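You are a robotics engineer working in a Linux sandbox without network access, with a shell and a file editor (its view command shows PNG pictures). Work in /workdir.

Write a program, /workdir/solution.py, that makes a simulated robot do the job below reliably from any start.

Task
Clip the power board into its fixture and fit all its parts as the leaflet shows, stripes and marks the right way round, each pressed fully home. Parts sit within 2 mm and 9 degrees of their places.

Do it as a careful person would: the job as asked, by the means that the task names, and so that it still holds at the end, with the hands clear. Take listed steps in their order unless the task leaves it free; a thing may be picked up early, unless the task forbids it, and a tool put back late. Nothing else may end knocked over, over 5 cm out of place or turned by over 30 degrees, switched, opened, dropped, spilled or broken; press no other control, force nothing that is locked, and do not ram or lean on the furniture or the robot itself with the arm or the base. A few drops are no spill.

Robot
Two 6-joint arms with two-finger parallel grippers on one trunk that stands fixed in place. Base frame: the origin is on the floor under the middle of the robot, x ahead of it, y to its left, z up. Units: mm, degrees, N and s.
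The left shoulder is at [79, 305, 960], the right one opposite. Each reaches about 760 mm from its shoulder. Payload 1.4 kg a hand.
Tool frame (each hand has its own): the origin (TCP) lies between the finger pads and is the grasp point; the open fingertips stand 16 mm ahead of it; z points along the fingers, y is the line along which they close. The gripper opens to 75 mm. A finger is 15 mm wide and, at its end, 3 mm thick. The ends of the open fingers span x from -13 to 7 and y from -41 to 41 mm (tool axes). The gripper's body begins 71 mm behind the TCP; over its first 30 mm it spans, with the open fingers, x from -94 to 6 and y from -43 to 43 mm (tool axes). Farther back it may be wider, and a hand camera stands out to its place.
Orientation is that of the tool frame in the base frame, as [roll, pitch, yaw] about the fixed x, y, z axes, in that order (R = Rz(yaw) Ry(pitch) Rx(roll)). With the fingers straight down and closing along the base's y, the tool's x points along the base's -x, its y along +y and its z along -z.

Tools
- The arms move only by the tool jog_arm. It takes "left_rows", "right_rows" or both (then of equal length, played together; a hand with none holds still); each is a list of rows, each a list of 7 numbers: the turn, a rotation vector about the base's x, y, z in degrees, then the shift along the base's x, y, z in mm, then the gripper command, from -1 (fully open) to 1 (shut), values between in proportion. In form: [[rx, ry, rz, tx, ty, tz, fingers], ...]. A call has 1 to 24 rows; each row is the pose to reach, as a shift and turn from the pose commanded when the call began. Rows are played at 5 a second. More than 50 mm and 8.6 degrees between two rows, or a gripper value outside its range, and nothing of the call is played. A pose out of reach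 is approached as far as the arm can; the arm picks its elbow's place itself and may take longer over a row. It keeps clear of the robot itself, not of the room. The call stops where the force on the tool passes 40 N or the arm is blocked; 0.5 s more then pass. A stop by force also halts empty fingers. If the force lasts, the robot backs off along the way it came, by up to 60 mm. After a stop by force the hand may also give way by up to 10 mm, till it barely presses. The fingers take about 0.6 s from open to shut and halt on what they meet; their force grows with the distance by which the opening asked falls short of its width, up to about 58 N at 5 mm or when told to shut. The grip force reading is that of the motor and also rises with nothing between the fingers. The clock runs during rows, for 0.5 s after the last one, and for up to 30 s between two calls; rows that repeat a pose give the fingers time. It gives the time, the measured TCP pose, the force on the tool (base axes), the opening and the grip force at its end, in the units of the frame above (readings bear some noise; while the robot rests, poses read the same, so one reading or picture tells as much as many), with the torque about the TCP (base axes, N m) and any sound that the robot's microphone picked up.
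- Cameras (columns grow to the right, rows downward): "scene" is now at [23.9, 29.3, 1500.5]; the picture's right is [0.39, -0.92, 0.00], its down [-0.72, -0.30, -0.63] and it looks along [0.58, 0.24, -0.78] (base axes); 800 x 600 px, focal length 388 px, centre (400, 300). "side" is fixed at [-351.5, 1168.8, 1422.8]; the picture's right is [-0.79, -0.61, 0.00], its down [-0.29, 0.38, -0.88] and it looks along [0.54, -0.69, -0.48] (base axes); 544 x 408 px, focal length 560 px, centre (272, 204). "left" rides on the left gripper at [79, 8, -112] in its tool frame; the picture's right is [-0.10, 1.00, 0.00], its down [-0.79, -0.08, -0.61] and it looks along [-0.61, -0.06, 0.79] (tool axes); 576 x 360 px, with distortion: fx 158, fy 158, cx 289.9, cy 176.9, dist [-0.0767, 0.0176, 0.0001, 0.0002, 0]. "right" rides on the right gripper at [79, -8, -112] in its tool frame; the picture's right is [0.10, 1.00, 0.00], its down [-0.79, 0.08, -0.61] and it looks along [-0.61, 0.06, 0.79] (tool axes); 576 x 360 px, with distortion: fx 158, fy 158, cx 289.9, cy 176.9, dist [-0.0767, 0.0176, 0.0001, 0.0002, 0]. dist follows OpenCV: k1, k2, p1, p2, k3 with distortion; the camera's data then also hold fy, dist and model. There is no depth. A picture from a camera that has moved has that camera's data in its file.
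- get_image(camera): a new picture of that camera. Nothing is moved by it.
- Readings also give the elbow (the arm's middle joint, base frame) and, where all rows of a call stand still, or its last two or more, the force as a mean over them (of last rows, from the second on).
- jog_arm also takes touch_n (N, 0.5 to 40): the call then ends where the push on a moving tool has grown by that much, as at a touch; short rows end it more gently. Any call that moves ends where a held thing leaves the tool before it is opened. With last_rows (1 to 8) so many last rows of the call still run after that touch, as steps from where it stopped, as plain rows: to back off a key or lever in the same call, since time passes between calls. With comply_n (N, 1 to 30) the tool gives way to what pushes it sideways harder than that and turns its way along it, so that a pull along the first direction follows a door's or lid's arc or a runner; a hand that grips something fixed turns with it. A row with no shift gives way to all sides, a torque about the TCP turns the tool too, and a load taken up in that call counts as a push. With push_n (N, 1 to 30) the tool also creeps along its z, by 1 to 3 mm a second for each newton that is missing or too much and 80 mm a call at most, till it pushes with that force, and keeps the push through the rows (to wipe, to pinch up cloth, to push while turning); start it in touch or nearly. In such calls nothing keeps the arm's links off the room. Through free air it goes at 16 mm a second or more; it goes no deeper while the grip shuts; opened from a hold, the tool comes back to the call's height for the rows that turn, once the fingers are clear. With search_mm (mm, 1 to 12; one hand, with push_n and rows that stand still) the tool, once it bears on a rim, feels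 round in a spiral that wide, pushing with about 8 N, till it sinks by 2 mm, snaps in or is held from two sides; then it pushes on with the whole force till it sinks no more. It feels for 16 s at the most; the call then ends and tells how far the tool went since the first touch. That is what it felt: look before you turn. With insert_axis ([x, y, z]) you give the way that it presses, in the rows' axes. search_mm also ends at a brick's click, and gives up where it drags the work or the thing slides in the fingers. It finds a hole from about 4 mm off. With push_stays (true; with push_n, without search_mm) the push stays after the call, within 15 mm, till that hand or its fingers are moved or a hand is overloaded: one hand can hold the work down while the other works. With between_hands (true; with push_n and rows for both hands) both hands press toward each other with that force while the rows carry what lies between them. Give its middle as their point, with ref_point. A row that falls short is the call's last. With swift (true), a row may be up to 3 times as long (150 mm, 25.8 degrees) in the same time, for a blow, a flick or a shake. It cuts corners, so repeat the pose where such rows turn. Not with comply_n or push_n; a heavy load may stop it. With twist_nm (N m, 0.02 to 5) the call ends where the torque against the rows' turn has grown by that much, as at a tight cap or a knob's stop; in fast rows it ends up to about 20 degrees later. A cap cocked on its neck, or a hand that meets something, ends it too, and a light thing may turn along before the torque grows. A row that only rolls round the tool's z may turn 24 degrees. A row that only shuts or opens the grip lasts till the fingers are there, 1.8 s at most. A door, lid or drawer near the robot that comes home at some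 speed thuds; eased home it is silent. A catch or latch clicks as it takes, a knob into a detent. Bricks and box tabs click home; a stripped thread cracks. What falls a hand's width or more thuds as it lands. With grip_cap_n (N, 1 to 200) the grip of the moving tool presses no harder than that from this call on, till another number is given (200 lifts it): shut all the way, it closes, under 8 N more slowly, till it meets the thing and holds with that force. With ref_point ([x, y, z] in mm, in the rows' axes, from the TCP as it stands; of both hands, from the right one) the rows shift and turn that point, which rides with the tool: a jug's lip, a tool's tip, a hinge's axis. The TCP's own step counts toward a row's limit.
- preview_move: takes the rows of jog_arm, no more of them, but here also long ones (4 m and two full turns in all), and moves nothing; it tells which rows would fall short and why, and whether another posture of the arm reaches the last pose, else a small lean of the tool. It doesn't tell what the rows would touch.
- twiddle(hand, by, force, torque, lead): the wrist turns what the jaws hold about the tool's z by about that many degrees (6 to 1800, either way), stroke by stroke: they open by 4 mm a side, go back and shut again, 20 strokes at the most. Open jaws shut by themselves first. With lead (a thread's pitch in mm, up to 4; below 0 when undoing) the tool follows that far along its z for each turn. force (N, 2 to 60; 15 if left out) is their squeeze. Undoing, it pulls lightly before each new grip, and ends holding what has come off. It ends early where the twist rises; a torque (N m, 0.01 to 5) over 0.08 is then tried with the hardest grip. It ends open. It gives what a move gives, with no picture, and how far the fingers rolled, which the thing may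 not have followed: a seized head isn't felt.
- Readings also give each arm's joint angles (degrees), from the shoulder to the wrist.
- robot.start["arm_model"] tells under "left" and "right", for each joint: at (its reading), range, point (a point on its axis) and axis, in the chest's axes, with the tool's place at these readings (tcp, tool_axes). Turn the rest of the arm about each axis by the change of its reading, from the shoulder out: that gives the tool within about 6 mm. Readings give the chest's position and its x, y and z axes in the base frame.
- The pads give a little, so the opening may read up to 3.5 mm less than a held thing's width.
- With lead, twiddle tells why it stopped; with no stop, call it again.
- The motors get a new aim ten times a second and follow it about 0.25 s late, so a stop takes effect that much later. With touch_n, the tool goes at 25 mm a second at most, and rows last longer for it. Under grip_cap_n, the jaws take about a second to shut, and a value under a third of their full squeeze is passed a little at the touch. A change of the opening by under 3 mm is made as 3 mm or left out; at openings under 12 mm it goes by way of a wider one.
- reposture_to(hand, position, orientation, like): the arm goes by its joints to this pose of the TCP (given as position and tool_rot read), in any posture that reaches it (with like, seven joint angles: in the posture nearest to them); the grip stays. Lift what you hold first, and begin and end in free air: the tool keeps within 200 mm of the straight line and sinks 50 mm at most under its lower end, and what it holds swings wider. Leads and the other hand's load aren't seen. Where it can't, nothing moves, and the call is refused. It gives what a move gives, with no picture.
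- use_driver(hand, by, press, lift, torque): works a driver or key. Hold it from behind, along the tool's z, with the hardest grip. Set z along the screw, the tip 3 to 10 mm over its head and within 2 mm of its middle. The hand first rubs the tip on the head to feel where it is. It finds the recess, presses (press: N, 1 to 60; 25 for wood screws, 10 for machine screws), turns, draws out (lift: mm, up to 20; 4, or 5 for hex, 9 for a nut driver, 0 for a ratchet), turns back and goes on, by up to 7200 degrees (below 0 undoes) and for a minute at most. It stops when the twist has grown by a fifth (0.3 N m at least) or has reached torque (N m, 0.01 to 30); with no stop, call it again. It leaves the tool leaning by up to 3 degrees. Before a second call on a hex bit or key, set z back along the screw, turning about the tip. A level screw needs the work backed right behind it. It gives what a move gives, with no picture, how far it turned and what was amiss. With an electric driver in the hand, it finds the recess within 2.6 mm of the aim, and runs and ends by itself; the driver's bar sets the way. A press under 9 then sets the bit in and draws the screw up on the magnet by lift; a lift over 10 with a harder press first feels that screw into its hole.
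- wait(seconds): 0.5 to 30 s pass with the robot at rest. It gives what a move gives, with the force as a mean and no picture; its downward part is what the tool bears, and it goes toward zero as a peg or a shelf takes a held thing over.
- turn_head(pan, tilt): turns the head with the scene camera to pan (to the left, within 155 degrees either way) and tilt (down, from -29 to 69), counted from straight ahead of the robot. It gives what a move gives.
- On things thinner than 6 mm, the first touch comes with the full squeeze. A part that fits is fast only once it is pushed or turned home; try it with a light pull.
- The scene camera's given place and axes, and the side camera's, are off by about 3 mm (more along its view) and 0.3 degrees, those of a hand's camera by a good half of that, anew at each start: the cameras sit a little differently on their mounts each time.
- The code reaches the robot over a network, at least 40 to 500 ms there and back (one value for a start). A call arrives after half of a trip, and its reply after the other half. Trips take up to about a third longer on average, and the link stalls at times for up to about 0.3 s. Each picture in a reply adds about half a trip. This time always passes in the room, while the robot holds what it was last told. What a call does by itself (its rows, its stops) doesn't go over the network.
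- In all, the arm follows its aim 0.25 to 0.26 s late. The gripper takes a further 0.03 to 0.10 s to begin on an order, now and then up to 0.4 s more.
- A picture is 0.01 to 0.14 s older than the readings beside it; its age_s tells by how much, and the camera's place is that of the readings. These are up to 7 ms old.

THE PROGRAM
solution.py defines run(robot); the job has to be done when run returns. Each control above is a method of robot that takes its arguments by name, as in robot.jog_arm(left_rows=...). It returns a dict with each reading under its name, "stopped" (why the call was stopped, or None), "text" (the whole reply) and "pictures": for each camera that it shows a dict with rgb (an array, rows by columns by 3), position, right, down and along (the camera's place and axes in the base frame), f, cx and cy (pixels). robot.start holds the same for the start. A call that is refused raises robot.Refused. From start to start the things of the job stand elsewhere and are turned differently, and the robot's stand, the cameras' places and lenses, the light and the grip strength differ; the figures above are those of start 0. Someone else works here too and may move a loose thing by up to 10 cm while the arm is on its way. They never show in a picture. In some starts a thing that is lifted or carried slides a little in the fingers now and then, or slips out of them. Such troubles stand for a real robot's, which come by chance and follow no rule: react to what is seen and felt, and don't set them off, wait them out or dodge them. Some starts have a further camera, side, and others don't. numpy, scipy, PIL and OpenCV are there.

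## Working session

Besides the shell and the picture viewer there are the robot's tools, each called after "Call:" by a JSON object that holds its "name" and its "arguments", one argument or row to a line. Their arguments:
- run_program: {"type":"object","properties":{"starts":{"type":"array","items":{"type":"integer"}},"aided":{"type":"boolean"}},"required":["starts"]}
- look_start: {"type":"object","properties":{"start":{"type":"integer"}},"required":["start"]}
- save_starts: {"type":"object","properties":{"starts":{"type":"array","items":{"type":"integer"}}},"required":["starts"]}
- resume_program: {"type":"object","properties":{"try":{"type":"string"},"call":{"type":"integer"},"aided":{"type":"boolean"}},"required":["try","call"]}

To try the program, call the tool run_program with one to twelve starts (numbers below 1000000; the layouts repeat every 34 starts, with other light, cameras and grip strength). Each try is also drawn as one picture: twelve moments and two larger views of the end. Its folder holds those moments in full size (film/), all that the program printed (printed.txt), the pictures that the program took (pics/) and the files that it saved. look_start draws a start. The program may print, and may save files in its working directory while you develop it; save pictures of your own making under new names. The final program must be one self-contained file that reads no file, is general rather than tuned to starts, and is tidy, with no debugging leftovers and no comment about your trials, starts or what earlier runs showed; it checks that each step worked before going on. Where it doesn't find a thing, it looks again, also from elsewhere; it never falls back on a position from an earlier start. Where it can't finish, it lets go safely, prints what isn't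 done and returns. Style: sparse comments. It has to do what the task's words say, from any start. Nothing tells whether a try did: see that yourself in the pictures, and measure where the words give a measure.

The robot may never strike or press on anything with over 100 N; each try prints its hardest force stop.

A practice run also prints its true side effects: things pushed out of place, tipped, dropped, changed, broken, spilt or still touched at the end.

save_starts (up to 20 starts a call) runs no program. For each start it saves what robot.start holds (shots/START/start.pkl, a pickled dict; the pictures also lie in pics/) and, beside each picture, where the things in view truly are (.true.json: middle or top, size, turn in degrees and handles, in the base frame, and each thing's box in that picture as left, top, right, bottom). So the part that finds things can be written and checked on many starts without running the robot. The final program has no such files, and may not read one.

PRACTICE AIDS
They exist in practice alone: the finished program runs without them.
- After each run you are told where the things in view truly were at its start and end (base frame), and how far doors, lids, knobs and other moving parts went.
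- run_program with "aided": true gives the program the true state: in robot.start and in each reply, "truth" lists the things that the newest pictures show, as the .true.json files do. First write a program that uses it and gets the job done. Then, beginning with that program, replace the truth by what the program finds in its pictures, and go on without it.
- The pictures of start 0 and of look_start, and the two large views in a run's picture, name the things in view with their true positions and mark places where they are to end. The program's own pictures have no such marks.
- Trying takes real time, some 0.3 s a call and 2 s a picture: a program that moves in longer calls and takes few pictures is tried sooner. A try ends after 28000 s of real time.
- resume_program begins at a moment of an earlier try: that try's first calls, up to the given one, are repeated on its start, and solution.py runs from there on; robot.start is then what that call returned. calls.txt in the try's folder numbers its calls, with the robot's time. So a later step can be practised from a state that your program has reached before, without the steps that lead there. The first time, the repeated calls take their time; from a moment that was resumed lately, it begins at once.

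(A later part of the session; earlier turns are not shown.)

```bash
cd /workdir && ls -la . src v runs && wc -l src/*.py *.py
```

```text
.:
total 124
drwxr-xr-x  9 agent agent  4096 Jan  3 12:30 .
drwxr-xr-x 22 root  root   4096 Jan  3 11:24 ..
drwxr-xr-x  2 agent agent  4096 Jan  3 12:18 __pycache__
-rw-r--r--  1 agent agent   189 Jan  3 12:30 build.py
-rw-r--r--  1 agent agent   707 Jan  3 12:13 crop.py
-rw-r--r--  1 agent agent  2592 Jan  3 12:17 dev.py
-rw-r--r--  1 agent agent   478 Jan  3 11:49 geo.py
-rw-r--r--  1 agent agent  2174 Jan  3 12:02 kin.py
-rw-r--r--  1 agent agent 27933 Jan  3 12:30 lib.py
-rw-r--r--  1 agent agent   618 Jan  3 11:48 mont.py
-rw-r--r--  1 agent agent  2064 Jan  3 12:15 ortho.py
drwxr-xr-x  2 agent agent  4096 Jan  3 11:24 pics
-rw-r--r--  1 agent agent   147 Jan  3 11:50 rot.py
drwxr-xr-x 10 agent agent  4096 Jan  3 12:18 runs
drwxr-xr-x 42 agent agent  4096 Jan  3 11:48 shots
-rw-r--r--  1 agent agent  1681 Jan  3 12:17 solution.py
drwxr-xr-x  2 agent agent  4096 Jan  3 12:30 src
drwxr-xr-x  3 agent agent  4096 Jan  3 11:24 start0
-rw-r--r--  1 agent agent  1878 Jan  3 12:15 t1.py
-rw-r--r--  1 agent agent  1476 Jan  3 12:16 t2.py
-rw-r--r--  1 agent agent   719 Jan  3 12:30 t3.py
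-rw-r--r--  1 agent agent   816 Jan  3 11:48 tab.py
drwxr-xr-x  2 agent agent  4096 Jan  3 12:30 v
-rw-r--r--  1 agent agent  1091 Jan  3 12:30 vz.py

runs:
total 40
drwxr-xr-x 10 agent agent 4096 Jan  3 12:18 .
drwxr-xr-x  9 agent agent 4096 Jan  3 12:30 ..
drwxr-xr-x  3 agent agent 4096 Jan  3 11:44 002_start1
drwxr-xr-x  4 agent agent 4096 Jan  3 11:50 004_start0
drwxr-xr-x  4 agent agent 4096 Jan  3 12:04 005_start7
drwxr-xr-x  4 agent agent 4096 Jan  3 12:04 005_start9
drwxr-xr-x  4 agent agent 4096 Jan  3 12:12 006_start14
drwxr-xr-x  4 agent agent 4096 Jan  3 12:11 006_start22
drwxr-xr-x  4 agent agent 4096 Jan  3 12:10 006_start25
drwxr-xr-x  4 agent agent 4096 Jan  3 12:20 007_start22

src:
total 44
drwxr-xr-x 2 agent agent  4096 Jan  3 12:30 .
drwxr-xr-x 9 agent agent  4096 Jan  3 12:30 ..
-rw-r--r-- 1 agent agent  4282 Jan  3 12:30 a_geometry.py
-rw-r--r-- 1 agent agent 10407 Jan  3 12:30 b_models.py
-rw-r--r-- 1 agent agent 13244 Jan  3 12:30 c_vision.py

v:
total 9956
drwxr-xr-x 2 agent agent    4096 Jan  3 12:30 .
drwxr-xr-x 9 agent agent    4096 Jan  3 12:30 ..
-rw-r--r-- 1 agent agent 1096674 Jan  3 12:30 a.png
-rw-r--r-- 1 agent agent 5646926 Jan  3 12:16 board22.pkl
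-rw-r--r-- 1 agent agent 1517017 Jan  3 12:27 m0.png
-rw-r--r-- 1 agent agent 1919506 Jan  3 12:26 m1.png
  154 src/a_geometry.py
  248 src/b_models.py
  271 src/c_vision.py
    4 build.py
   11 crop.py
   42 dev.py
    9 geo.py
   45 kin.py
  673 lib.py
   12 mont.py
   36 ortho.py
    3 rot.py
   32 solution.py
   29 t1.py
    8 t2.py
    9 t3.py
   15 tab.py
   19 vz.py
 1620 total
```

```bash
cd /workdir && cat src/a_geometry.py src/b_models.py
```

```text
"""Clips the power board into its fixture and fits its parts as the leaflet shows."""
import itertools
import math
from dataclasses import dataclass, field

import cv2
import numpy as np
from scipy.spatial.transform import Rotation

cv2.setNumThreads(1)

TABLE = 740.0
SIDE = {"left": 1, "right": -1}
OTHER = {"left": "right", "right": "left"}
UP = np.array([0.0, 0.0, 1.0])
rad, deg, norm = np.radians, np.degrees, np.linalg.norm


# ---------------------------------------------------------------- geometry

def rx(a):
    c, s = math.cos(a), math.sin(a)
    return np.array([[1, 0, 0], [0, c, -s], [0, s, c]])


def ry(a):
    c, s = math.cos(a), math.sin(a)
    return np.array([[c, 0, s], [0, 1, 0], [-s, 0, c]])


def rz(a):
    c, s = math.cos(a), math.sin(a)
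    return np.array([[c, -s, 0], [s, c, 0], [0, 0, 1]])


def pose(R=None, p=(0, 0, 0)):
    T = np.eye(4)
    if R is not None:
        T[:3, :3] = R
    T[:3, 3] = p
    return T


def inv(T):
    return pose(T[:3, :3].T, -T[:3, :3].T @ T[:3, 3])


def apply(T, P):
    return np.asarray(P) @ T[:3, :3].T + T[:3, 3]


def shifted(T, d):
    return pose(T[:3, :3], T[:3, 3] + d)


def rotvec(R):
    return cv2.Rodrigues(np.ascontiguousarray(R, float))[0].ravel()


def rotation(v):
    return cv2.Rodrigues(np.ascontiguousarray(v, float))[0]


def twist(v):
    return pose(rotation(v[3:]), v[:3])


def untwist(T):
    return np.r_[T[:3, 3], Rotation.from_matrix(T[:3, :3]).as_rotvec()]


def skew(p):
    return np.array([[0, -p[2], p[1]], [p[2], 0, -p[0]], [-p[1], p[0], 0]])


def adjoint(T):
    R = T[:3, :3]
    return np.block([[R, skew(T[:3, 3]) @ R], [np.zeros((3, 3)), R]])


def spread(shift, turn, frame=None):
    """Covariance of a pose, from deviations (mm, degrees) in a frame that is given in the pose's own."""
    C = np.diag(np.r_[np.broadcast_to(shift, 3), rad(np.broadcast_to(turn, 3))] ** 2)
    return C if frame is None else adjoint(frame) @ C @ adjoint(frame).T


def unit(v):
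    return np.asarray(v, float) / max(norm(v), 1e-9)


def angle(A, B):
    return deg(math.acos(np.clip((np.trace(A[:3, :3].T @ B[:3, :3]) - 1) / 2, -1, 1)))


def heading(T):
    return math.atan2(T[1, 0], T[0, 0])


def aim(yaw, lean, roll=0.0):
    """Tool orientation: its camera looks toward yaw, and the fingers lean that way from straight down."""
    return rz(rad(yaw)) @ rx(rad(roll)) @ ry(rad(180 - lean))


# ---------------------------------------------------------------- arm

LIMITS = rad([[-148, 173], [-88, 118], [28, 175], [-88, 88], [-88, 88], [-118, 118]])
UPPER, FORE, BEND = 264.0, math.hypot(245, 60), math.atan2(60, 245)
FLANGE = np.array([44, 0, 166.3])


def links(hand, q):
    """Frames at the shoulder, the elbow, the wrist's two joints and the TCP."""
    s = SIDE[hand]
    R = rz(-s * q[0])
    shoulder = pose(R @ ry(q[1]), [60, s * 300, 960] + R @ [20, 0, 0])
    elbow = shoulder @ pose(ry(q[2]), [0, 0, UPPER])
    wrist = elbow @ pose(ry(q[3]), [-60, 0, 245])
    swivel = wrist @ pose(rx(-s * q[4]), [0, 0, 74])
    R = rz(-s * q[5])
    return shoulder, elbow, wrist, swivel, swivel @ pose(R, R @ FLANGE)


def forward(hand, q):
    return links(hand, q)[-1]


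def inverse(hand, T):
    s, R = SIDE[hand], T[:3, :3]
    w = T[:3, 3] - R @ FLANGE - (60, s * 300, 960)
    turn = math.atan2(w[1], w[0])
    M = rz(-turn) @ R
    pitch = math.atan2(M[0, 2], M[2, 2]) % (2 * math.pi)
    r = math.hypot(w[0], w[1]) - 20 - 74 * math.sin(pitch)
    z = w[2] - 74 * math.cos(pitch)
    c = (r * r + z * z - UPPER ** 2 - FORE ** 2) / (2 * UPPER * FORE)
    if abs(c) > 1:
        return None
    bend = math.acos(c)
    lift = math.atan2(r, z) - math.atan2(FORE * math.sin(bend), UPPER + FORE * c)
    return np.array([-s * turn, lift, bend + BEND, pitch - lift - bend - BEND,
                     s * math.asin(max(-1, min(1, M[1, 2]))), -s * math.atan2(M[1, 0], M[1, 1])])


def slack(q):
    """Degrees to the nearest joint limit."""
    return -99.0 if q is None else deg(min((q - LIMITS[:, 0]).min(), (LIMITS[:, 1] - q).min()))


def mount(hand):
    """The hand camera in the tool frame."""
    s = SIDE[hand]
    along = unit([-79, -8 * s, 102.2])
    right = unit([-8 * s, 79, 0])
    return pose(np.stack([right, np.cross(along, right), along], 1), [79, 8 * s, -112])


# ---------------------------------------------------------------- shapes of the things

# Typical colour of a face that looks up, and how far a face may depart from it.
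PAINTS = {
    "white": ((190, 186, 180), 25), "black": ((34, 33, 35), 20), "metal": ((125, 125, 127), 70),
    "purple": ((62, 38, 118), 15), "brown": ((80, 46, 38), 15), "blue": ((40, 100, 175), 15),
    "green": ((50, 135, 68), 15), "orange": ((165, 80, 35), 15), "yellow": ((190, 165, 45), 15),
    "copper": ((125, 78, 45), 25), "core": ((45, 120, 72), 20), "alloy": ((130, 130, 133), 40),
    "resist": ((26, 82, 45), 25), "ink": ((170, 112, 142), 25), "brass": ((110, 90, 35), 30),
    "amber": ((200, 135, 50), 20), "frame": ((52, 50, 56), 30), "floor": ((85, 86, 86), 30),
    "rail": ((135, 135, 133), 50), "pink": ((175, 115, 130), 20), "lid": ((125, 128, 135), 40),
}
PAINT = {name: k for k, name in enumerate(PAINTS)}
COLOURS = np.array([c for c, _ in PAINTS.values()], np.float32)
LEEWAY = np.array([d for _, d in PAINTS.values()], np.float32)
CORNERS = np.array(list(itertools.product((-1, 1), repeat=3)), float)


class Solid:
    """A box, or a cylinder along one of its axes."""

    def __init__(self, paint, x, y, z, axis=None):
        span = np.array([(-s, s) if np.isscalar(s) else s for s in (x, y, z)], float)
        self.paint, self.axis = PAINT[paint], axis
        self.centre, self.half = span.mean(1), np.abs(span[:, 1] - span[:, 0]) / 2
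        self.corners = self.centre + CORNERS * self.half


def near(c, r):
    return c - r, c + r


def post(paint, x, y, r, z):
    return Solid(paint, near(x, r), near(y, r), z, 2)


class Model:
    """Solids in a thing's own frame; marks(points, normals, paints) recolours spots on them."""

    def __init__(self, solids, marks=None, ink=None):
        self.solids, self.marks, self.ink = solids, marks, ink
        corners = np.concatenate([s.corners for s in solids])
        self.box = Solid("black", *zip(corners.min(0), corners.max(0)))


def mark(paints, where, paint):
    paints[where] = PAINT[paint]


PIN = 5.0


def pins(places):
    return [post("metal", x, y, 0.55, (-PIN + 0.3, 0)) for x, y in places]


def capacitor(paint, r, height, pitch):
    def marks(P, N, paints):
        top = N[:, 2] > 0.9
        mark(paints, top & (np.hypot(P[:, 0], P[:, 1]) < r - 1.2), "lid")
        mark(paints, top & (P[:, 0] < -0.45 * r), "white")
        mark(paints, (P[:, 0] < -0.86 * r) & (np.abs(N[:, 2]) < 0.5), "white")
    return Model([post(paint, 0, 0, r, (0, height))] + pins([(-pitch / 2, 0), (pitch / 2, 0)]), marks)


def terminal(paint, ways):
    xs = 10.0 * (np.arange(ways) - (ways - 1) / 2)

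    def marks(P, N, paints):
        off = np.abs(P[:, :1] - xs).min(1)
        mark(paints, (N[:, 2] > 0.9) & (np.hypot(off, P[:, 1]) < 3.2) & (P[:, 2] < 18.2), "black")
        mark(paints, (N[:, 1] < -0.9) & (off < 2.8) & (np.abs(P[:, 2] - 6.5) < 3.2), "black")
    screws = [post("metal", x, 0, 2.2, (17, 18.6)) for x in xs]
    return Model([Solid(paint, 5 * ways, 7, (0, 18))] + screws + pins([(x, 0) for x in xs]), marks)


def header():
    def marks(P, N, paints):
        mark(paints, (N[:, 2] > 0.9) & (np.abs(P[:, 0]) < 4.4) & (np.abs(P[:, 1]) < 10.4), "black")
    return Model([Solid("white", 6, 12, (0, 15)), Solid("white", (6, 8), 4, (7, 14))] + pins([(0, -6), (0, 6)]), marks)


def relay():
    def marks(P, N, paints):
        top = (N[:, 2] > 0.9) & (np.abs(P[:, 1]) < 5.7)
        mark(paints, top & (np.abs(P[:, 0] + 11.5) < 2), "white")
        mark(paints, top & (np.abs(P[:, 0] - 2.5) < 8.5) & (np.abs(P[:, 1]) < 1.6) & (P[:, 0] % 1 < 0.45), "white")
    return Model([Solid("blue", 14.5, 6.5, (0, 20.5))] + pins([(-10, -3.75), (-10, 3.75), (10, 0)]), marks)


def choke():
    def marks(P, N, paints):
        ring = paints == PAINT["copper"]
        r = np.hypot(P[:, 0], P[:, 2] - 15)
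        mark(paints, ring & (np.abs(P[:, 0]) < 0.36 * r), "core")
        mark(paints, ring & (r < 4), "black")
    return Model([Solid("white", 13, 9, (0, 2.5)), Solid("copper", 12.5, 7, near(15, 12.5), 1),
                  Solid("white", 0.7, 7.8, (2.5, 28))] + pins(itertools.product((-9, 9), (-6, 6))), marks)


def transformer():
    def marks(P, N, paints):
        top = (N[:, 2] > 0.9) & (P[:, 2] > 32)
        mark(paints, top & (np.abs(P[:, 0]) < 17) & (np.abs(P[:, 1]) < 4.5), "yellow")
        mark(paints, top & (np.hypot(P[:, 0] + 17.5, P[:, 1] + 3) < 2.4), "white")
        mark(paints, (N[:, 1] < -0.9) & (np.abs(P[:, 0]) < 9) & (np.abs(P[:, 2] - 16) < 4.5), "white")
    z = (5, 27)
    coil = [Solid("yellow", 15, 11, z), Solid("yellow", 9, 17, z)]
    coil += [post("yellow", x, y, 6, z) for x in (-9, 9) for y in (-11, 11)]
    legs = pins([(-12, -13), (12, -13), (-12, 13), (0, 13), (12, 13)])
    return Model([Solid("black", 21, 6, (0, 32.5)), Solid("black", 17, 17.5, (0, 3))] + coil + legs, marks)


def regulator():
    fins = [Solid("alloy", near(x, 0.8), (-4, 11.5), (0, 39)) for x in np.linspace(-16.2, 16.2, 7)]
    device = [Solid("black", 8, (-11.5, -6.5), (6, 26))]
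    legs = pins([(-14, 3.8), (14, 3.8), (-5, -9.4), (0, -9.4), (5, -9.4)])
    return Model([Solid("alloy", 17, (-6.5, -3), (0, 39))] + fins + device + legs)


def fuse():
    def marks(P, N, paints):
        mark(paints, np.abs(P[:, 0]) > 9.5, "metal")
    return Model([Solid("white", 19, 5.1, 5.1, 0)], marks)


INK_STEP = 0.25
HOLDER = np.array([-16.0, -7.0])


def silkscreen():
    """How much white there is on the board, as a picture."""
    k = 4 / INK_STEP
    img = np.zeros((int(130 * k), int(200 * k)), np.uint8)

    def at(x, y):
        return round((x + 100) * k), round((65 - y) * k)

    def disc(x, y, r, value=255, start=0, end=360):
        cv2.ellipse(img, at(x, y), (round(r * k),) * 2, 0, start, end, value, -1)

    def patch(x, y, w, h, value=255):
        cv2.rectangle(img, at(x - w / 2, y - h / 2), at(x + w / 2, y + h / 2), value, -1)

    def text(words, x, y, w, h):
        sheet = np.zeros((90, 60 * len(words)), np.uint8)
        cv2.putText(sheet, words, (10, 70), cv2.FONT_HERSHEY_SIMPLEX, 2, 255, 8)
        u, v, du, dv = cv2.boundingRect(sheet)
        (a, b), (c, d) = at(x - w / 2, y + h / 2), at(x + w / 2, y - h / 2)
        img[b:d, a:c] = cv2.resize(sheet[v:v + dv, u:u + du], (c - a, d - b), interpolation=cv2.INTER_AREA)

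    for slot in SLOTS:
        kind, (x, y) = KINDS[slot.kind], slot.place
        w, h = kind.outline
        if kind.round:
            disc(x, y, w / 2 + 0.3)
            disc(x, y, w / 2 - 0.3, 0)
            disc(x, y, w / 2, 255, 90 + slot.turn, 270 + slot.turn)
        elif w:
            patch(x, y, w + 0.6, h + 0.6)
            patch(x, y, w - 0.6, h - 0.6, 0)
        if slot.kind == "relay":
            patch(x - w / 2 + 1.4, y, 2.8, h)
        for hole in slot.holes():
            disc(*hole, 2.4, 170)
            disc(*hole, 1.15, 0)
    patch(91, -7, 3.2, 8.2)
    disc(-5, 31, 2.2)
    for x in (-92, 92):
        disc(x, -58, 3.6, 170)
        disc(x, -58, 2.2, 0)
    cv2.fillConvexPoly(img, np.array([at(-97, 62), at(-85, 62), at(-97, 50)]), 235)
    for words, x, y, w in (("C1", -68, 52, 8.6), ("C2", -32, 52, 8.8), ("U2", 70, 52.2, 8.8), ("L1", -66.2, 6.8, 8),
                           ("C3", 31.8, 5.8, 8.8), ("C4", 56.9, 5.8, 9), ("J3", 82, 9.6, 8.2), ("F1", -16, -19, 8),
                           ("J1", -64.2, -34.2, 7.8), ("K1", -20, -34.6, 8.8), ("K2", 19, -34.6, 9), ("J2", 64, -34.2, 8),
                           ("PWR-48", -10.9, -60, 22), ("REV B", 12.3, -60, 17.4)):
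        text(words, x, y, w, 5 if len(words) == 2 else 4)
    img = cv2.resize(img, None, fx=0.25, fy=0.25, interpolation=cv2.INTER_AREA)
    return cv2.GaussianBlur(img.astype(np.float32) / 255, (0, 0), 0.8)


def board_model():
    x, y = HOLDER
    holder = [Solid("black", near(x, 22), near(y, 8), (0, 7))]
    holder += [Solid("black", near(x + s * 21, 1), near(y, 4), (7, 14)) for s in (-1, 1)]
    holder += [Solid("brass", near(x + s * 14, 3.5), near(y + t * 5.6, 0.6), (7, 19)) for s in (-1, 1) for t in (-1, 1)]
    return Model([Solid("resist", 100, 65, (-1.6, 0))] + holder, ink=silkscreen())


def fixture_model():
    def marks(P, N, paints):
        top = (N[:, 2] > 0.9) & (np.abs(P[:, 2]) < 0.1)
        x, y = P[:, 0], P[:, 1]
        mark(paints, top & (x > -123) & (y < 80) & (y - 80 > x + 107), "yellow")
    solids = [Solid("floor", 100, 65, (-12, -11))]
    for s in (-1, 1):
        solids += [Solid("frame", (s * 100.5, s * 130), 93, (-12, 0)), Solid("frame", 100.5, (s * 65.5, s * 93), (-12, 0)),
                   Solid("frame", (s * 96, s * 100.5), 65.5, (-12, -1.6)), Solid("frame", 96, (s * 61, s * 65.5), (-12, -1.6)),
                   Solid("rail", 130, (s * 85, s * 93), (0, 4))]
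    return Model(solids, marks)


def clip_model():
    return Model([Solid("amber", (-7, 15), 5, (0.3, 3)), Solid("amber", (-6, 14), 2.5, (3, 13)),
                  post("metal", 0, 0, 2.2, (12, 13.6))])


@dataclass
class Kind:
    model: Model
    outline: tuple
    round: bool = False


@dataclass
class Slot:
    kind: str
    place: tuple
    turn: int = 0

    def holes(self):
        legs = [s.centre for s in KINDS[self.kind].model.solids if s.centre[2] < -1]
        return [(rz(rad(self.turn)) @ c)[:2] + self.place for c in legs]


KINDS = {
    "header": Kind(header(), (14, 25.6)),
    "fuse": Kind(fuse(), (0, 0)),
    "choke": Kind(choke(), (27.8, 19.6)),
    "small capacitor": Kind(capacitor("purple", 8, 25, 7.5), (18, 18), True),
    "relay": Kind(relay(), (31, 14.8)),
    "four-way terminal": Kind(terminal("orange", 4), (41.8, 15.6)),
    "three-way terminal": Kind(terminal("green", 3), (32, 15.6)),
    "transformer": Kind(transformer(), (43.6, 36.8)),
    "regulator": Kind(regulator(), (35.8, 26)),
    "large capacitor": Kind(capacitor("brown", 12.5, 40.5, 10), (26.8, 26.8), True),
}
SLOTS = [
    Slot("header", (82, -7)), Slot("fuse", tuple(HOLDER)),
    Slot("choke", (-66, -7)), Slot("small capacitor", (32, -7)), Slot("small capacitor", (57, -7), 180),
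    Slot("relay", (-20, -46)), Slot("relay", (19, -46)),
    Slot("four-way terminal", (64, -46)), Slot("three-way terminal", (-64, -46)),
    Slot("transformer", (20, 35)),
    Slot("regulator", (70, 35)), Slot("large capacitor", (-32, 35)), Slot("large capacitor", (-68, 35)),
]
BOARD, FIXTURE, CLIP = board_model(), fixture_model(), clip_model()
```

```bash
cd /workdir && cat src/c_vision.py vz.py t3.py dev.py build.py
```

```text
# ---------------------------------------------------------------- seeing: draw a model, compare it with a picture

def blur(img, sigma):
    return cv2.GaussianBlur(img, (0, 0), sigma).reshape(img.shape)


def grow(mask, n):
    return cv2.dilate(mask.astype(np.uint8), cv2.getStructuringElement(cv2.MORPH_ELLIPSE, (2 * n + 1,) * 2)) > 0


def fill_in(img, known, sigma=1.5):
    """Spreads the known pixels of a picture over the rest."""
    w = known.astype(np.float32)[..., None]
    total, weight = 1e-6 * (img * w).sum((0, 1)) / max(w.sum(), 1), 1e-6
    for s, share in ((sigma, 1.0), (3 * sigma, 0.003)):
        total, weight = total + share * blur(img * w, s), weight + share * blur(w, s)
    return np.where(w > 0, img, total / weight).astype(np.float32)


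class Lens:
    def __init__(self, data):
        self.f, self.centre = data["f"], np.array([data["cx"], data["cy"]]) - 0.5
        self.dist = list(data.get("dist", [0.0] * 5))
        self.height, self.width = data["rgb"].shape[:2]
        self.softness = 1.0
        grid = np.stack(np.meshgrid(np.arange(-1, self.width + 1), np.arange(-1, self.height + 1)), -1).astype(float)
        xy = (grid - self.centre) / self.f
        for _ in range(25 if any(self.dist) else 0):
            xy += 0.7 * (grid - self.pixels(xy)) / self.f
        self.slopes = xy.astype(np.float32)

    def pixels(self, xy):
        k1, k2, p1, p2 = self.dist[:4]
        x, y = xy[..., 0], xy[..., 1]
        r2 = x * x + y * y
        scale = 1 + r2 * (k1 + k2 * r2) + 2 * (p1 * y + p2 * x)
        return np.stack([x * scale + p2 * r2, y * scale + p1 * r2], -1) * self.f + self.centre

    def project(self, P):
        return self.pixels(np.clip(P[..., :2] / np.maximum(P[..., 2:], 1.0), -4, 4))

    def rays(self, box, fine=1):
        u0, v0, u1, v1 = box
        xy = self.slopes[v0:v1 + 2, u0:u1 + 2]
        if fine > 1:
            xy = cv2.resize(xy, None, fx=fine, fy=fine, interpolation=cv2.INTER_LINEAR)
        xy = xy[fine:-fine, fine:-fine]
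        return np.dstack([xy, np.ones(xy.shape[:2], np.float32)])

    def window(self, T, solid, pad):
        """The pixels that a solid may cover, with its frame T given in the camera's."""
        P = apply(T, solid.corners)
        if P[:, 2].max() < 5:
            return 0, 0, 0, 0
        if solid.half.max() > 15:
            P = (P[:, None, None] + (P[None, :, None] - P[:, None, None]) * np.linspace(0, 0.5, 5)[:, None]).reshape(-1, 3)
        uv = self.project(P)
        size = (self.width, self.height)
        lo, hi = np.clip(np.floor(uv.min(0)) - pad, 0, size), np.clip(np.ceil(uv.max(0)) + pad + 1, 0, size)
        return int(lo[0]), int(lo[1]), int(hi[0]), int(hi[1])


@dataclass
class Picture:
    lens: Lens
    rgb: np.ndarray
    camera: np.ndarray
    hidden: np.ndarray = None
    others: list = field(default_factory=list)

    def project(self, P):
        return self.lens.project(apply(inv(self.camera), P))

    def ray(self, u, v):
        xy = cv2.getRectSubPix(self.lens.slopes[..., 0].copy(), (1, 1), (u + 1, v + 1)), \
            cv2.getRectSubPix(self.lens.slopes[..., 1].copy(), (1, 1), (u + 1, v + 1))
        return self.camera[:3, :3] @ [xy[0].item(), xy[1].item(), 1.0]

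    def on_level(self, u, v, z):
        d = self.ray(u, v)
        return self.camera[:3, 3] + d * (z - self.camera[2, 3]) / d[2]


def cast(lens, model, T, box, fine=1):
    """Depth, paint and normal for each ray in a window; T is the model's frame in the camera's."""
    eye = inv(T)[:3, 3].astype(np.float32)
    rays = lens.rays(box, fine) @ T[:3, :3].astype(np.float32)
    D = np.ascontiguousarray(np.moveaxis(rays, 2, 0))
    D[np.abs(D) < 1e-6] = 1e-6
    depth = np.full(D.shape[1:], np.inf, np.float32)
    which = np.zeros(D.shape[1:], np.int16)
    for k, solid in enumerate(model.solids):
        u0, v0, u1, v1 = lens.window(T, solid, 1) if depth.size > 6000 else box
        cut = np.s_[max(v0 - box[1], 0) * fine:max(v1 - box[1], 0) * fine, max(u0 - box[0], 0) * fine:max(u1 - box[0], 0) * fine]
        d, o, half = D[(slice(None),) + cut], (eye - solid.centre).astype(np.float32), solid.half.astype(np.float32)
        enter, leave = np.float32(1), depth[cut]
        for a in range(3) if solid.axis is None else (solid.axis,):
            mid, reach = -o[a] / d[a], half[a] / np.abs(d[a])
            enter, leave = np.maximum(enter, mid - reach), np.minimum(leave, mid + reach)
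        if solid.axis is not None:
            a, b = (solid.axis + 1) % 3, (solid.axis + 2) % 3
            dd = d[a] * d[a] + d[b] * d[b]
            mid = -(o[a] * d[a] + o[b] * d[b]) / dd
            reach = np.sqrt(np.maximum(half[a] ** 2 * dd - (o[a] * d[b] - o[b] * d[a]) ** 2, 0)) / dd
            enter, leave = np.maximum(enter, mid - reach), np.minimum(leave, mid + reach)
        hit = enter < leave
        depth[cut][hit], which[cut][hit] = enter[hit], k
    return depth, which, rays, eye


class Drawing:
    """A model as a camera would see it, split into layers of one paint and one direction each."""

    def __init__(self, lens, model, T, box, fine=2):
        depth, which, rays, eye = cast(lens, model, T, box, fine)
        h, w = depth.shape[0] // fine, depth.shape[1] // fine
        v, u = np.nonzero(np.isfinite(depth))
        k, t = which[v, u], depth[v, u]
        P = eye + rays[v, u] * t[:, None]
        centres, halves, axes, paints = (np.array([getattr(s, n) for s in model.solids], float)[k]
                                         for n in ("centre", "half", "axis", "paint"))
        rel = P - centres
        face = np.argmax(np.abs(rel) - halves, 1)
        N = np.eye(3)[face] * np.sign(rel)
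        along = np.arange(3) == axes[:, None]
        curved = along.any(1) & (((np.abs(rel) - halves) * along).sum(1) < -0.01)
        N[curved] = (rel / halves * ~along)[curved]
        paints = paints.astype(int)
        if model.marks:
            model.marks(P, N, paints)
        cell = (v // fine) * w + u // fine
        cells, groups, shares = np.repeat(cell, 3), (6 * paints[:, None] + 2 * np.arange(3) + (N < 0)).ravel(), (N * N).ravel()
        used = shares > 1e-3
        cells, groups, shares = cells[used], groups[used], shares[used]
        if model.ink is not None:
            top = (paints == PAINT["resist"]) & (N[:, 2] > 0.9)
            col, row = (P[top, 0] + 100) / INK_STEP, (65 - P[top, 1]) / INK_STEP
            ink = model.ink[np.clip(row.astype(int), 0, model.ink.shape[0] - 1), np.clip(col.astype(int), 0, model.ink.shape[1] - 1)]
            cells, groups, shares = np.r_[cells, cell[top]], np.r_[groups, np.full(len(ink), 6 * PAINT["ink"] + 4)], np.r_[shares, ink]
        present = np.bincount(groups, minlength=1) > 0
        self.groups = np.flatnonzero(present)
        n = max(len(self.groups), 1)
        layers = np.bincount(cells * n + (np.cumsum(present) - 1)[groups], shares, h * w * n) / fine ** 2
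        self.layers = layers.reshape(h, w, n).astype(np.float32)
        count = np.bincount(cell, minlength=h * w).reshape(h, w)
        self.cover = (count / fine ** 2).astype(np.float32)
        self.depth = (np.bincount(cell, t, h * w).reshape(h, w) / np.maximum(count, 1)).astype(np.float32)

    def colours(self, up):
        """Expected colour of each layer, lit from above; up is that direction in the model's frame."""
        facing = up[self.groups % 6 // 2] * (1 - 2 * (self.groups % 2))
        return COLOURS[self.groups // 6] * (0.68 + 0.32 * facing)[:, None].astype(np.float32)


def covered(picture, box, depth):
    """Pixels of a window in which something else stands before the given depth."""
    u0, v0, u1, v1 = box
    mask = np.zeros(depth.shape, bool) if picture.hidden is None else picture.hidden[v0:v1, u0:u1].copy()
    for model, T in picture.others:
        T = inv(picture.camera) @ T
        a0, b0, a1, b1 = picture.lens.window(T, model.box, 1)
        a0, b0, a1, b1 = max(a0, u0), max(b0, v0), min(a1, u1), min(b1, v1)
        if a0 < a1 and b0 < b1:
            cut = np.s_[b0 - v0:b1 - v0, a0 - u0:a1 - u0]
            mask[cut] |= cast(picture.lens, model, T, (a0, b0, a1, b1))[0] < depth[cut]
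    return mask


def band(img, weight, scale, wide):
    """What is left of a picture between a fine and a wide blur, from the pixels that count."""
    def mean(s):
        return blur(img * weight, s) / (blur(weight, s) + 1e-4)
    return (mean(scale) if scale > 0.3 else img) - mean(wide)


class Comparison:
    """A drawing laid over a picture, with its colours adapted to the light."""

    def __init__(self, picture, model, T, scale, fine=2):
        self.lens, self.T = picture.lens, inv(picture.camera) @ T
        self.box = u0, v0, u1, v1 = self.lens.window(self.T, model.box, int(6 + 3 * scale))
        self.count = 0
        if u1 - u0 < 8 or v1 - v0 < 8:
            return
        drawing = Drawing(self.lens, model, self.T, self.box, fine)
        inside = drawing.cover > 0
        if inside.sum() < 10:
            return
        self.seen = seen = picture.rgb[v0:v1, u0:u1].astype(np.float32)
        depth = fill_in(drawing.depth[..., None], inside)[..., 0]
        free = ~grow(covered(picture, self.box, depth), 2)
        soft = self.lens.softness
        ground = fill_in(seen, free & ~grow(inside, int(round(1 + soft + 0.7 * scale))))
        layers, cover = blur(drawing.layers, soft), blur(drawing.cover, soft)[..., None]
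        behind = ground * (1 - cover)
        region = free & (cover[..., 0] > 0.02)
        self.visible = (free & inside).sum() / inside.sum()
        if region.sum() < 10:
            return
        A, b, usual = layers[region], (seen - behind)[region], drawing.colours(T[2, :3])
        guess = A @ usual
        usual *= np.clip((guess * b).sum() / (guess * guess).sum(), 0.5, 1.7)
        tie = (25 / LEEWAY[drawing.groups // 6]) ** 2 * (1 + 4 * scale)
        self.tints = np.linalg.solve(A.T @ A + np.diag(tie), A.T @ b + tie[:, None] * usual).astype(np.float32)
        self.drawn = behind + layers @ self.tints
        self.expected = behind + layers @ usual
        self.free, self.region, self.ground, self.groups = free, region, ground, drawing.groups

        weight, wide = free.astype(np.float32)[..., None], 2.2 + 2 * scale
        self.target, source = band(seen, weight, scale, wide), band(self.drawn, weight, scale, wide)
        gx, gy = (cv2.Sobel(source, -1, dx, 1 - dx, ksize=1, scale=0.5) for dx in (1, 0))
        strength = (gx * gx + gy * gy).sum(2)
        use = grow(inside, int(2 + scale)) & ~grow(~free, 1)
        use[:2], use[-2:], use[:, :2], use[:, -2:] = False, False, False, False
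        self.use = use
        if use.sum() > 3000:
            use = use & (strength > np.partition(strength[use], -3000)[-3000])
        v, u = np.nonzero(use)
        self.count = len(u)
        self.points = apply(inv(self.T), self.lens.rays(self.box)[v, u] * depth[v, u, None])
        self.source, self.slope = source[v, u], np.stack([gx[v, u], gy[v, u]], -1)
        self.whole = source

    def sample(self, T):
        uv = (self.lens.project(apply(T, self.points)) - self.box[:2]).astype(np.float32)
        return cv2.remap(self.target, uv[None, :, 0], uv[None, :, 1], cv2.INTER_CUBIC, borderMode=cv2.BORDER_REPLICATE)[0]

    def refine(self, prior, information, rounds=5):
        """Moves the model to fit; prior is its expected frame in the camera's."""
        T = self.T
        base = self.lens.project(apply(T, self.points))
        steps = np.r_[[0.05] * 3, [0.001] * 3]
        flow = np.stack([self.lens.project(apply(T @ twist(d), self.points)) - base for d in np.diag(steps)], -1) / steps
        J = np.einsum("ncu,nup->ncp", self.slope, flow)
        contrast = (self.slope ** 2).sum((1, 2))
        level = 0.5 * np.percentile(contrast, 80) + 4
        for _ in range(rounds):
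            r = self.sample(T) - self.source
            miss = (r * r).sum(1)
            w = 1 / (contrast + level) / (1 + miss / (2.5 * np.median(miss) + 0.3 * contrast + 10))
            w *= min(1.0, 600 / len(w)) ** 0.5 / 0.6
            Jw = (J * w[:, None, None]).reshape(-1, 6)
            H = Jw.T @ J.reshape(-1, 6)
            step = -np.linalg.solve(H + information, Jw.T @ r.ravel() + information @ untwist(inv(prior) @ T))
            T = T @ twist(step)
        seen = self.sample(T)
        self.match = (seen * self.source).sum() / math.sqrt((seen * seen).sum() * (self.source ** 2).sum() + 1e-6)
        return T, H


@dataclass
class Estimate:
    T: np.ndarray
    cov: np.ndarray
    match: float = 0.0
    last: Comparison = None


def fit(picture, model, T, cov, scales=(1.5, 0.7, 0, 0), start=None):
    """The pose of a model that best explains a picture, given a pose T that is known with covariance cov."""
    information, prior = np.linalg.inv(cov), inv(picture.camera) @ T
    result = Estimate(T if start is None else start, cov)
    for scale in scales:
        comparison = Comparison(picture, model, result.T, scale, 1 if scale > 1 else 2)
        if comparison.count < 12:
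            return Estimate(T, cov)
        found, H = comparison.refine(prior, information)
        result = Estimate(picture.camera @ found, np.linalg.inv(H + information), comparison.match, comparison)
    return result
from lib import *
import pickle,time
from mont import mont
np.set_printoptions(precision=2,suppress=True,linewidth=200)
_L={}
def pic(p,soft=None):
    key=(p['f'],p['rgb'].shape)
    if key not in _L: _L[key]=Lens(p)
    R=np.stack([p['right'],p['down'],p['along']],1);u,_,v=np.linalg.svd(R)
    P=Picture(_L[key],p['rgb'],pose(u@v,p['position']))
    if soft: P.lens.softness=soft
    if 'dist' in p:
        P.hidden=np.zeros(p['rgb'].shape[:2],np.uint8); cv2.fillPoly(P.hidden,[np.array([(288,150),(335,215),(385,245),(380,290),(345,360),(230,360),(200,290),(205,245),(240,215)])],1); P.hidden=P.hidden>0
    return P
def show(c,size=220,flip=True,gam=.8):
    ims=[c.seen,np.where(c.free[...,None],c.drawn,0),128+2*(c.seen-c.drawn)*c.free[...,None]]
    k=size/max(c.seen.shape[:2]); ims=[(255*(i.clip(0,255)/255)**(gam if n<2 else 1)).astype(np.uint8) for n,i in enumerate(ims)]
    return [cv2.resize(i[::-1,::-1,::-1] if flip else i[...,::-1],None,fx=k,fy=k,interpolation=cv2.INTER_CUBIC) for i in ims]
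def shots(run): return pickle.load(open(f'/workdir/runs/{run}/shots.pkl','rb'))
from vz import *
print(norm(mount('left')[:3,:3]-np.array([[-.1,1,0],[-.79,-.08,-.61],[-.61,-.06,.79]]).T))
S=[p for p in shots('006_start22') if p['tag'] and p['tag'][0]=='power board']
r=S[0]['read'];Tt=pose(Rotation.from_euler('xyz',r['left_tool_rot'],degrees=True).as_matrix(),r['left_position']);print(untwist(inv(mount('left'))@inv(Tt)@pic(S[0]).camera)*[1,1,1,57,57,57])
B=pose(rz(rad(-81)),[479,396,758]);ims=[]
for k,p in enumerate(S):
    t=time.time(); P=pic(p,.7); e=fit(P,BOARD,B,spread(10,5),(4,4,2,1,0,0)); print(k,round(e.match,2),e.T[:3,3],deg(rotvec(e.T[:3,:3]@B[:3,:3].T)),np.sqrt(np.diag(e.cov))*[1,1,1,57,57,57],round(time.time()-t,2))
    if k in(2,6): ims+=show(e.last,650)
mont(ims,'v/a.png',3)
import numpy as np,time,json,pickle,math
from kin import *
np.set_printoptions(precision=2,suppress=True,linewidth=200)
def pose(r,h): return T_(RR(r[h+'_tool_rot']),r[h+'_position'])
class Bot:
    def __init__(s,robot):
        s.r=robot; s.last=robot.start; s.cmd={h:pose(s.last,h) for h in SIDE}; s.g={h:-1 for h in SIDE}; s.shots=[]
    def T(s,h): return pose(s.last,h)
    def q(s,h): return ik(h,s.T(h))
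    def rows(s,h,Ts,**kw):
        T0=s.cmd[h]
        rows=[[*map(float,Rot.from_matrix(T[:3,:3]@T0[:3,:3].T).as_rotvec(degrees=True)),*map(float,T[:3,3]-T0[:3,3]),s.g[h]] for T in Ts]
        s.last=s.r.jog_arm(**{h+'_rows':rows},**kw); s.cmd[h]=Ts[-1]
        s.ok=True
        if 'now the measured one' in s.last['text'] or 'out of reach' in s.last['text']: s.cmd[h]=s.T(h); s.ok=False
        extra=[l for l in s.last['text'].split('\n') if l.split(':')[0] not in s.r.start and 'joints allow' not in l and 'stops so far' not in l and 'mean force' not in l]
        if extra: print('  TXT',extra)
        return s.last
    def line(s,h,T,step=35,hold=0,**kw):
        T0=s.cmd[h]; rv=Rot.from_matrix(T[:3,:3]@T0[:3,:3].T).as_rotvec(); d=T[:3,3]-T0[:3,3]
        n=int(max(1,np.ceil(np.linalg.norm(d)/step),np.ceil(np.degrees(np.linalg.norm(rv))/8)))
        Ts=[T_(Rot.from_rotvec(rv*k/n).as_matrix()@T0[:3,:3],T0[:3,3]+d*k/n) for k in range(1,n+1)]+[T]*hold
        for k in range(0,len(Ts),24): r=s.rows(h,Ts[k:k+24],**kw)
        return r
    def joint(s,h,T,hold=0):
        q0=ik(h,s.cmd[h]); q1=ik(h,T); assert margin(q1)>0,('unreachable',T[:3,3],margin(q1))
        for n in range(1,100):
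            Ts=[fkq(h,q0+(q1-q0)*k/n) for k in range(n+1)]
            if all(np.linalg.norm(a[:3,3]-b[:3,3])<45 and Rot.from_matrix(a[:3,:3].T@b[:3,:3]).magnitude()<.14 for a,b in zip(Ts,Ts[1:])): break
        Ts=Ts[1:]+[T]*hold
        for k in range(0,len(Ts),24):
            r=s.rows(h,Ts[k:k+24])
            if not s.ok: break
        return r
    def err(s,h): return np.degrees(ik(h,s.cmd[h])-s.q(h))
    def shot(s,cam,tag=''):
        r=s.r.get_image(camera=cam); p=dict(r['pictures'][cam]); p.update(cam=cam,tag=tag,truth=r.get('truth'),read={k:v for k,v in s.last.items() if k not in('pictures','text','truth')}); s.shots.append(p); return p
    def save(s): pickle.dump(s.shots,open('shots.pkl','wb'))

def camtool(h,cam,yaw,lean,roll=0):
    R=tool(yaw,lean,roll); return T_(R,np.array(cam)-R@[79,8*SIDE[h],-112])
def rowsfor(T0,Ts,g): return [[*map(float,Rot.from_matrix(T[:3,:3]@T0[:3,:3].T).as_rotvec(degrees=True)),*map(float,T[:3,3]-T0[:3,3]),g] for T in Ts]
import glob,sys
s=''.join(open(f).read() for f in sorted(glob.glob('/workdir/src/*.py')))
open('/workdir/lib.py','w').write(s)
if len(sys.argv)>1: open('/workdir/solution.py','w').write(s)
```

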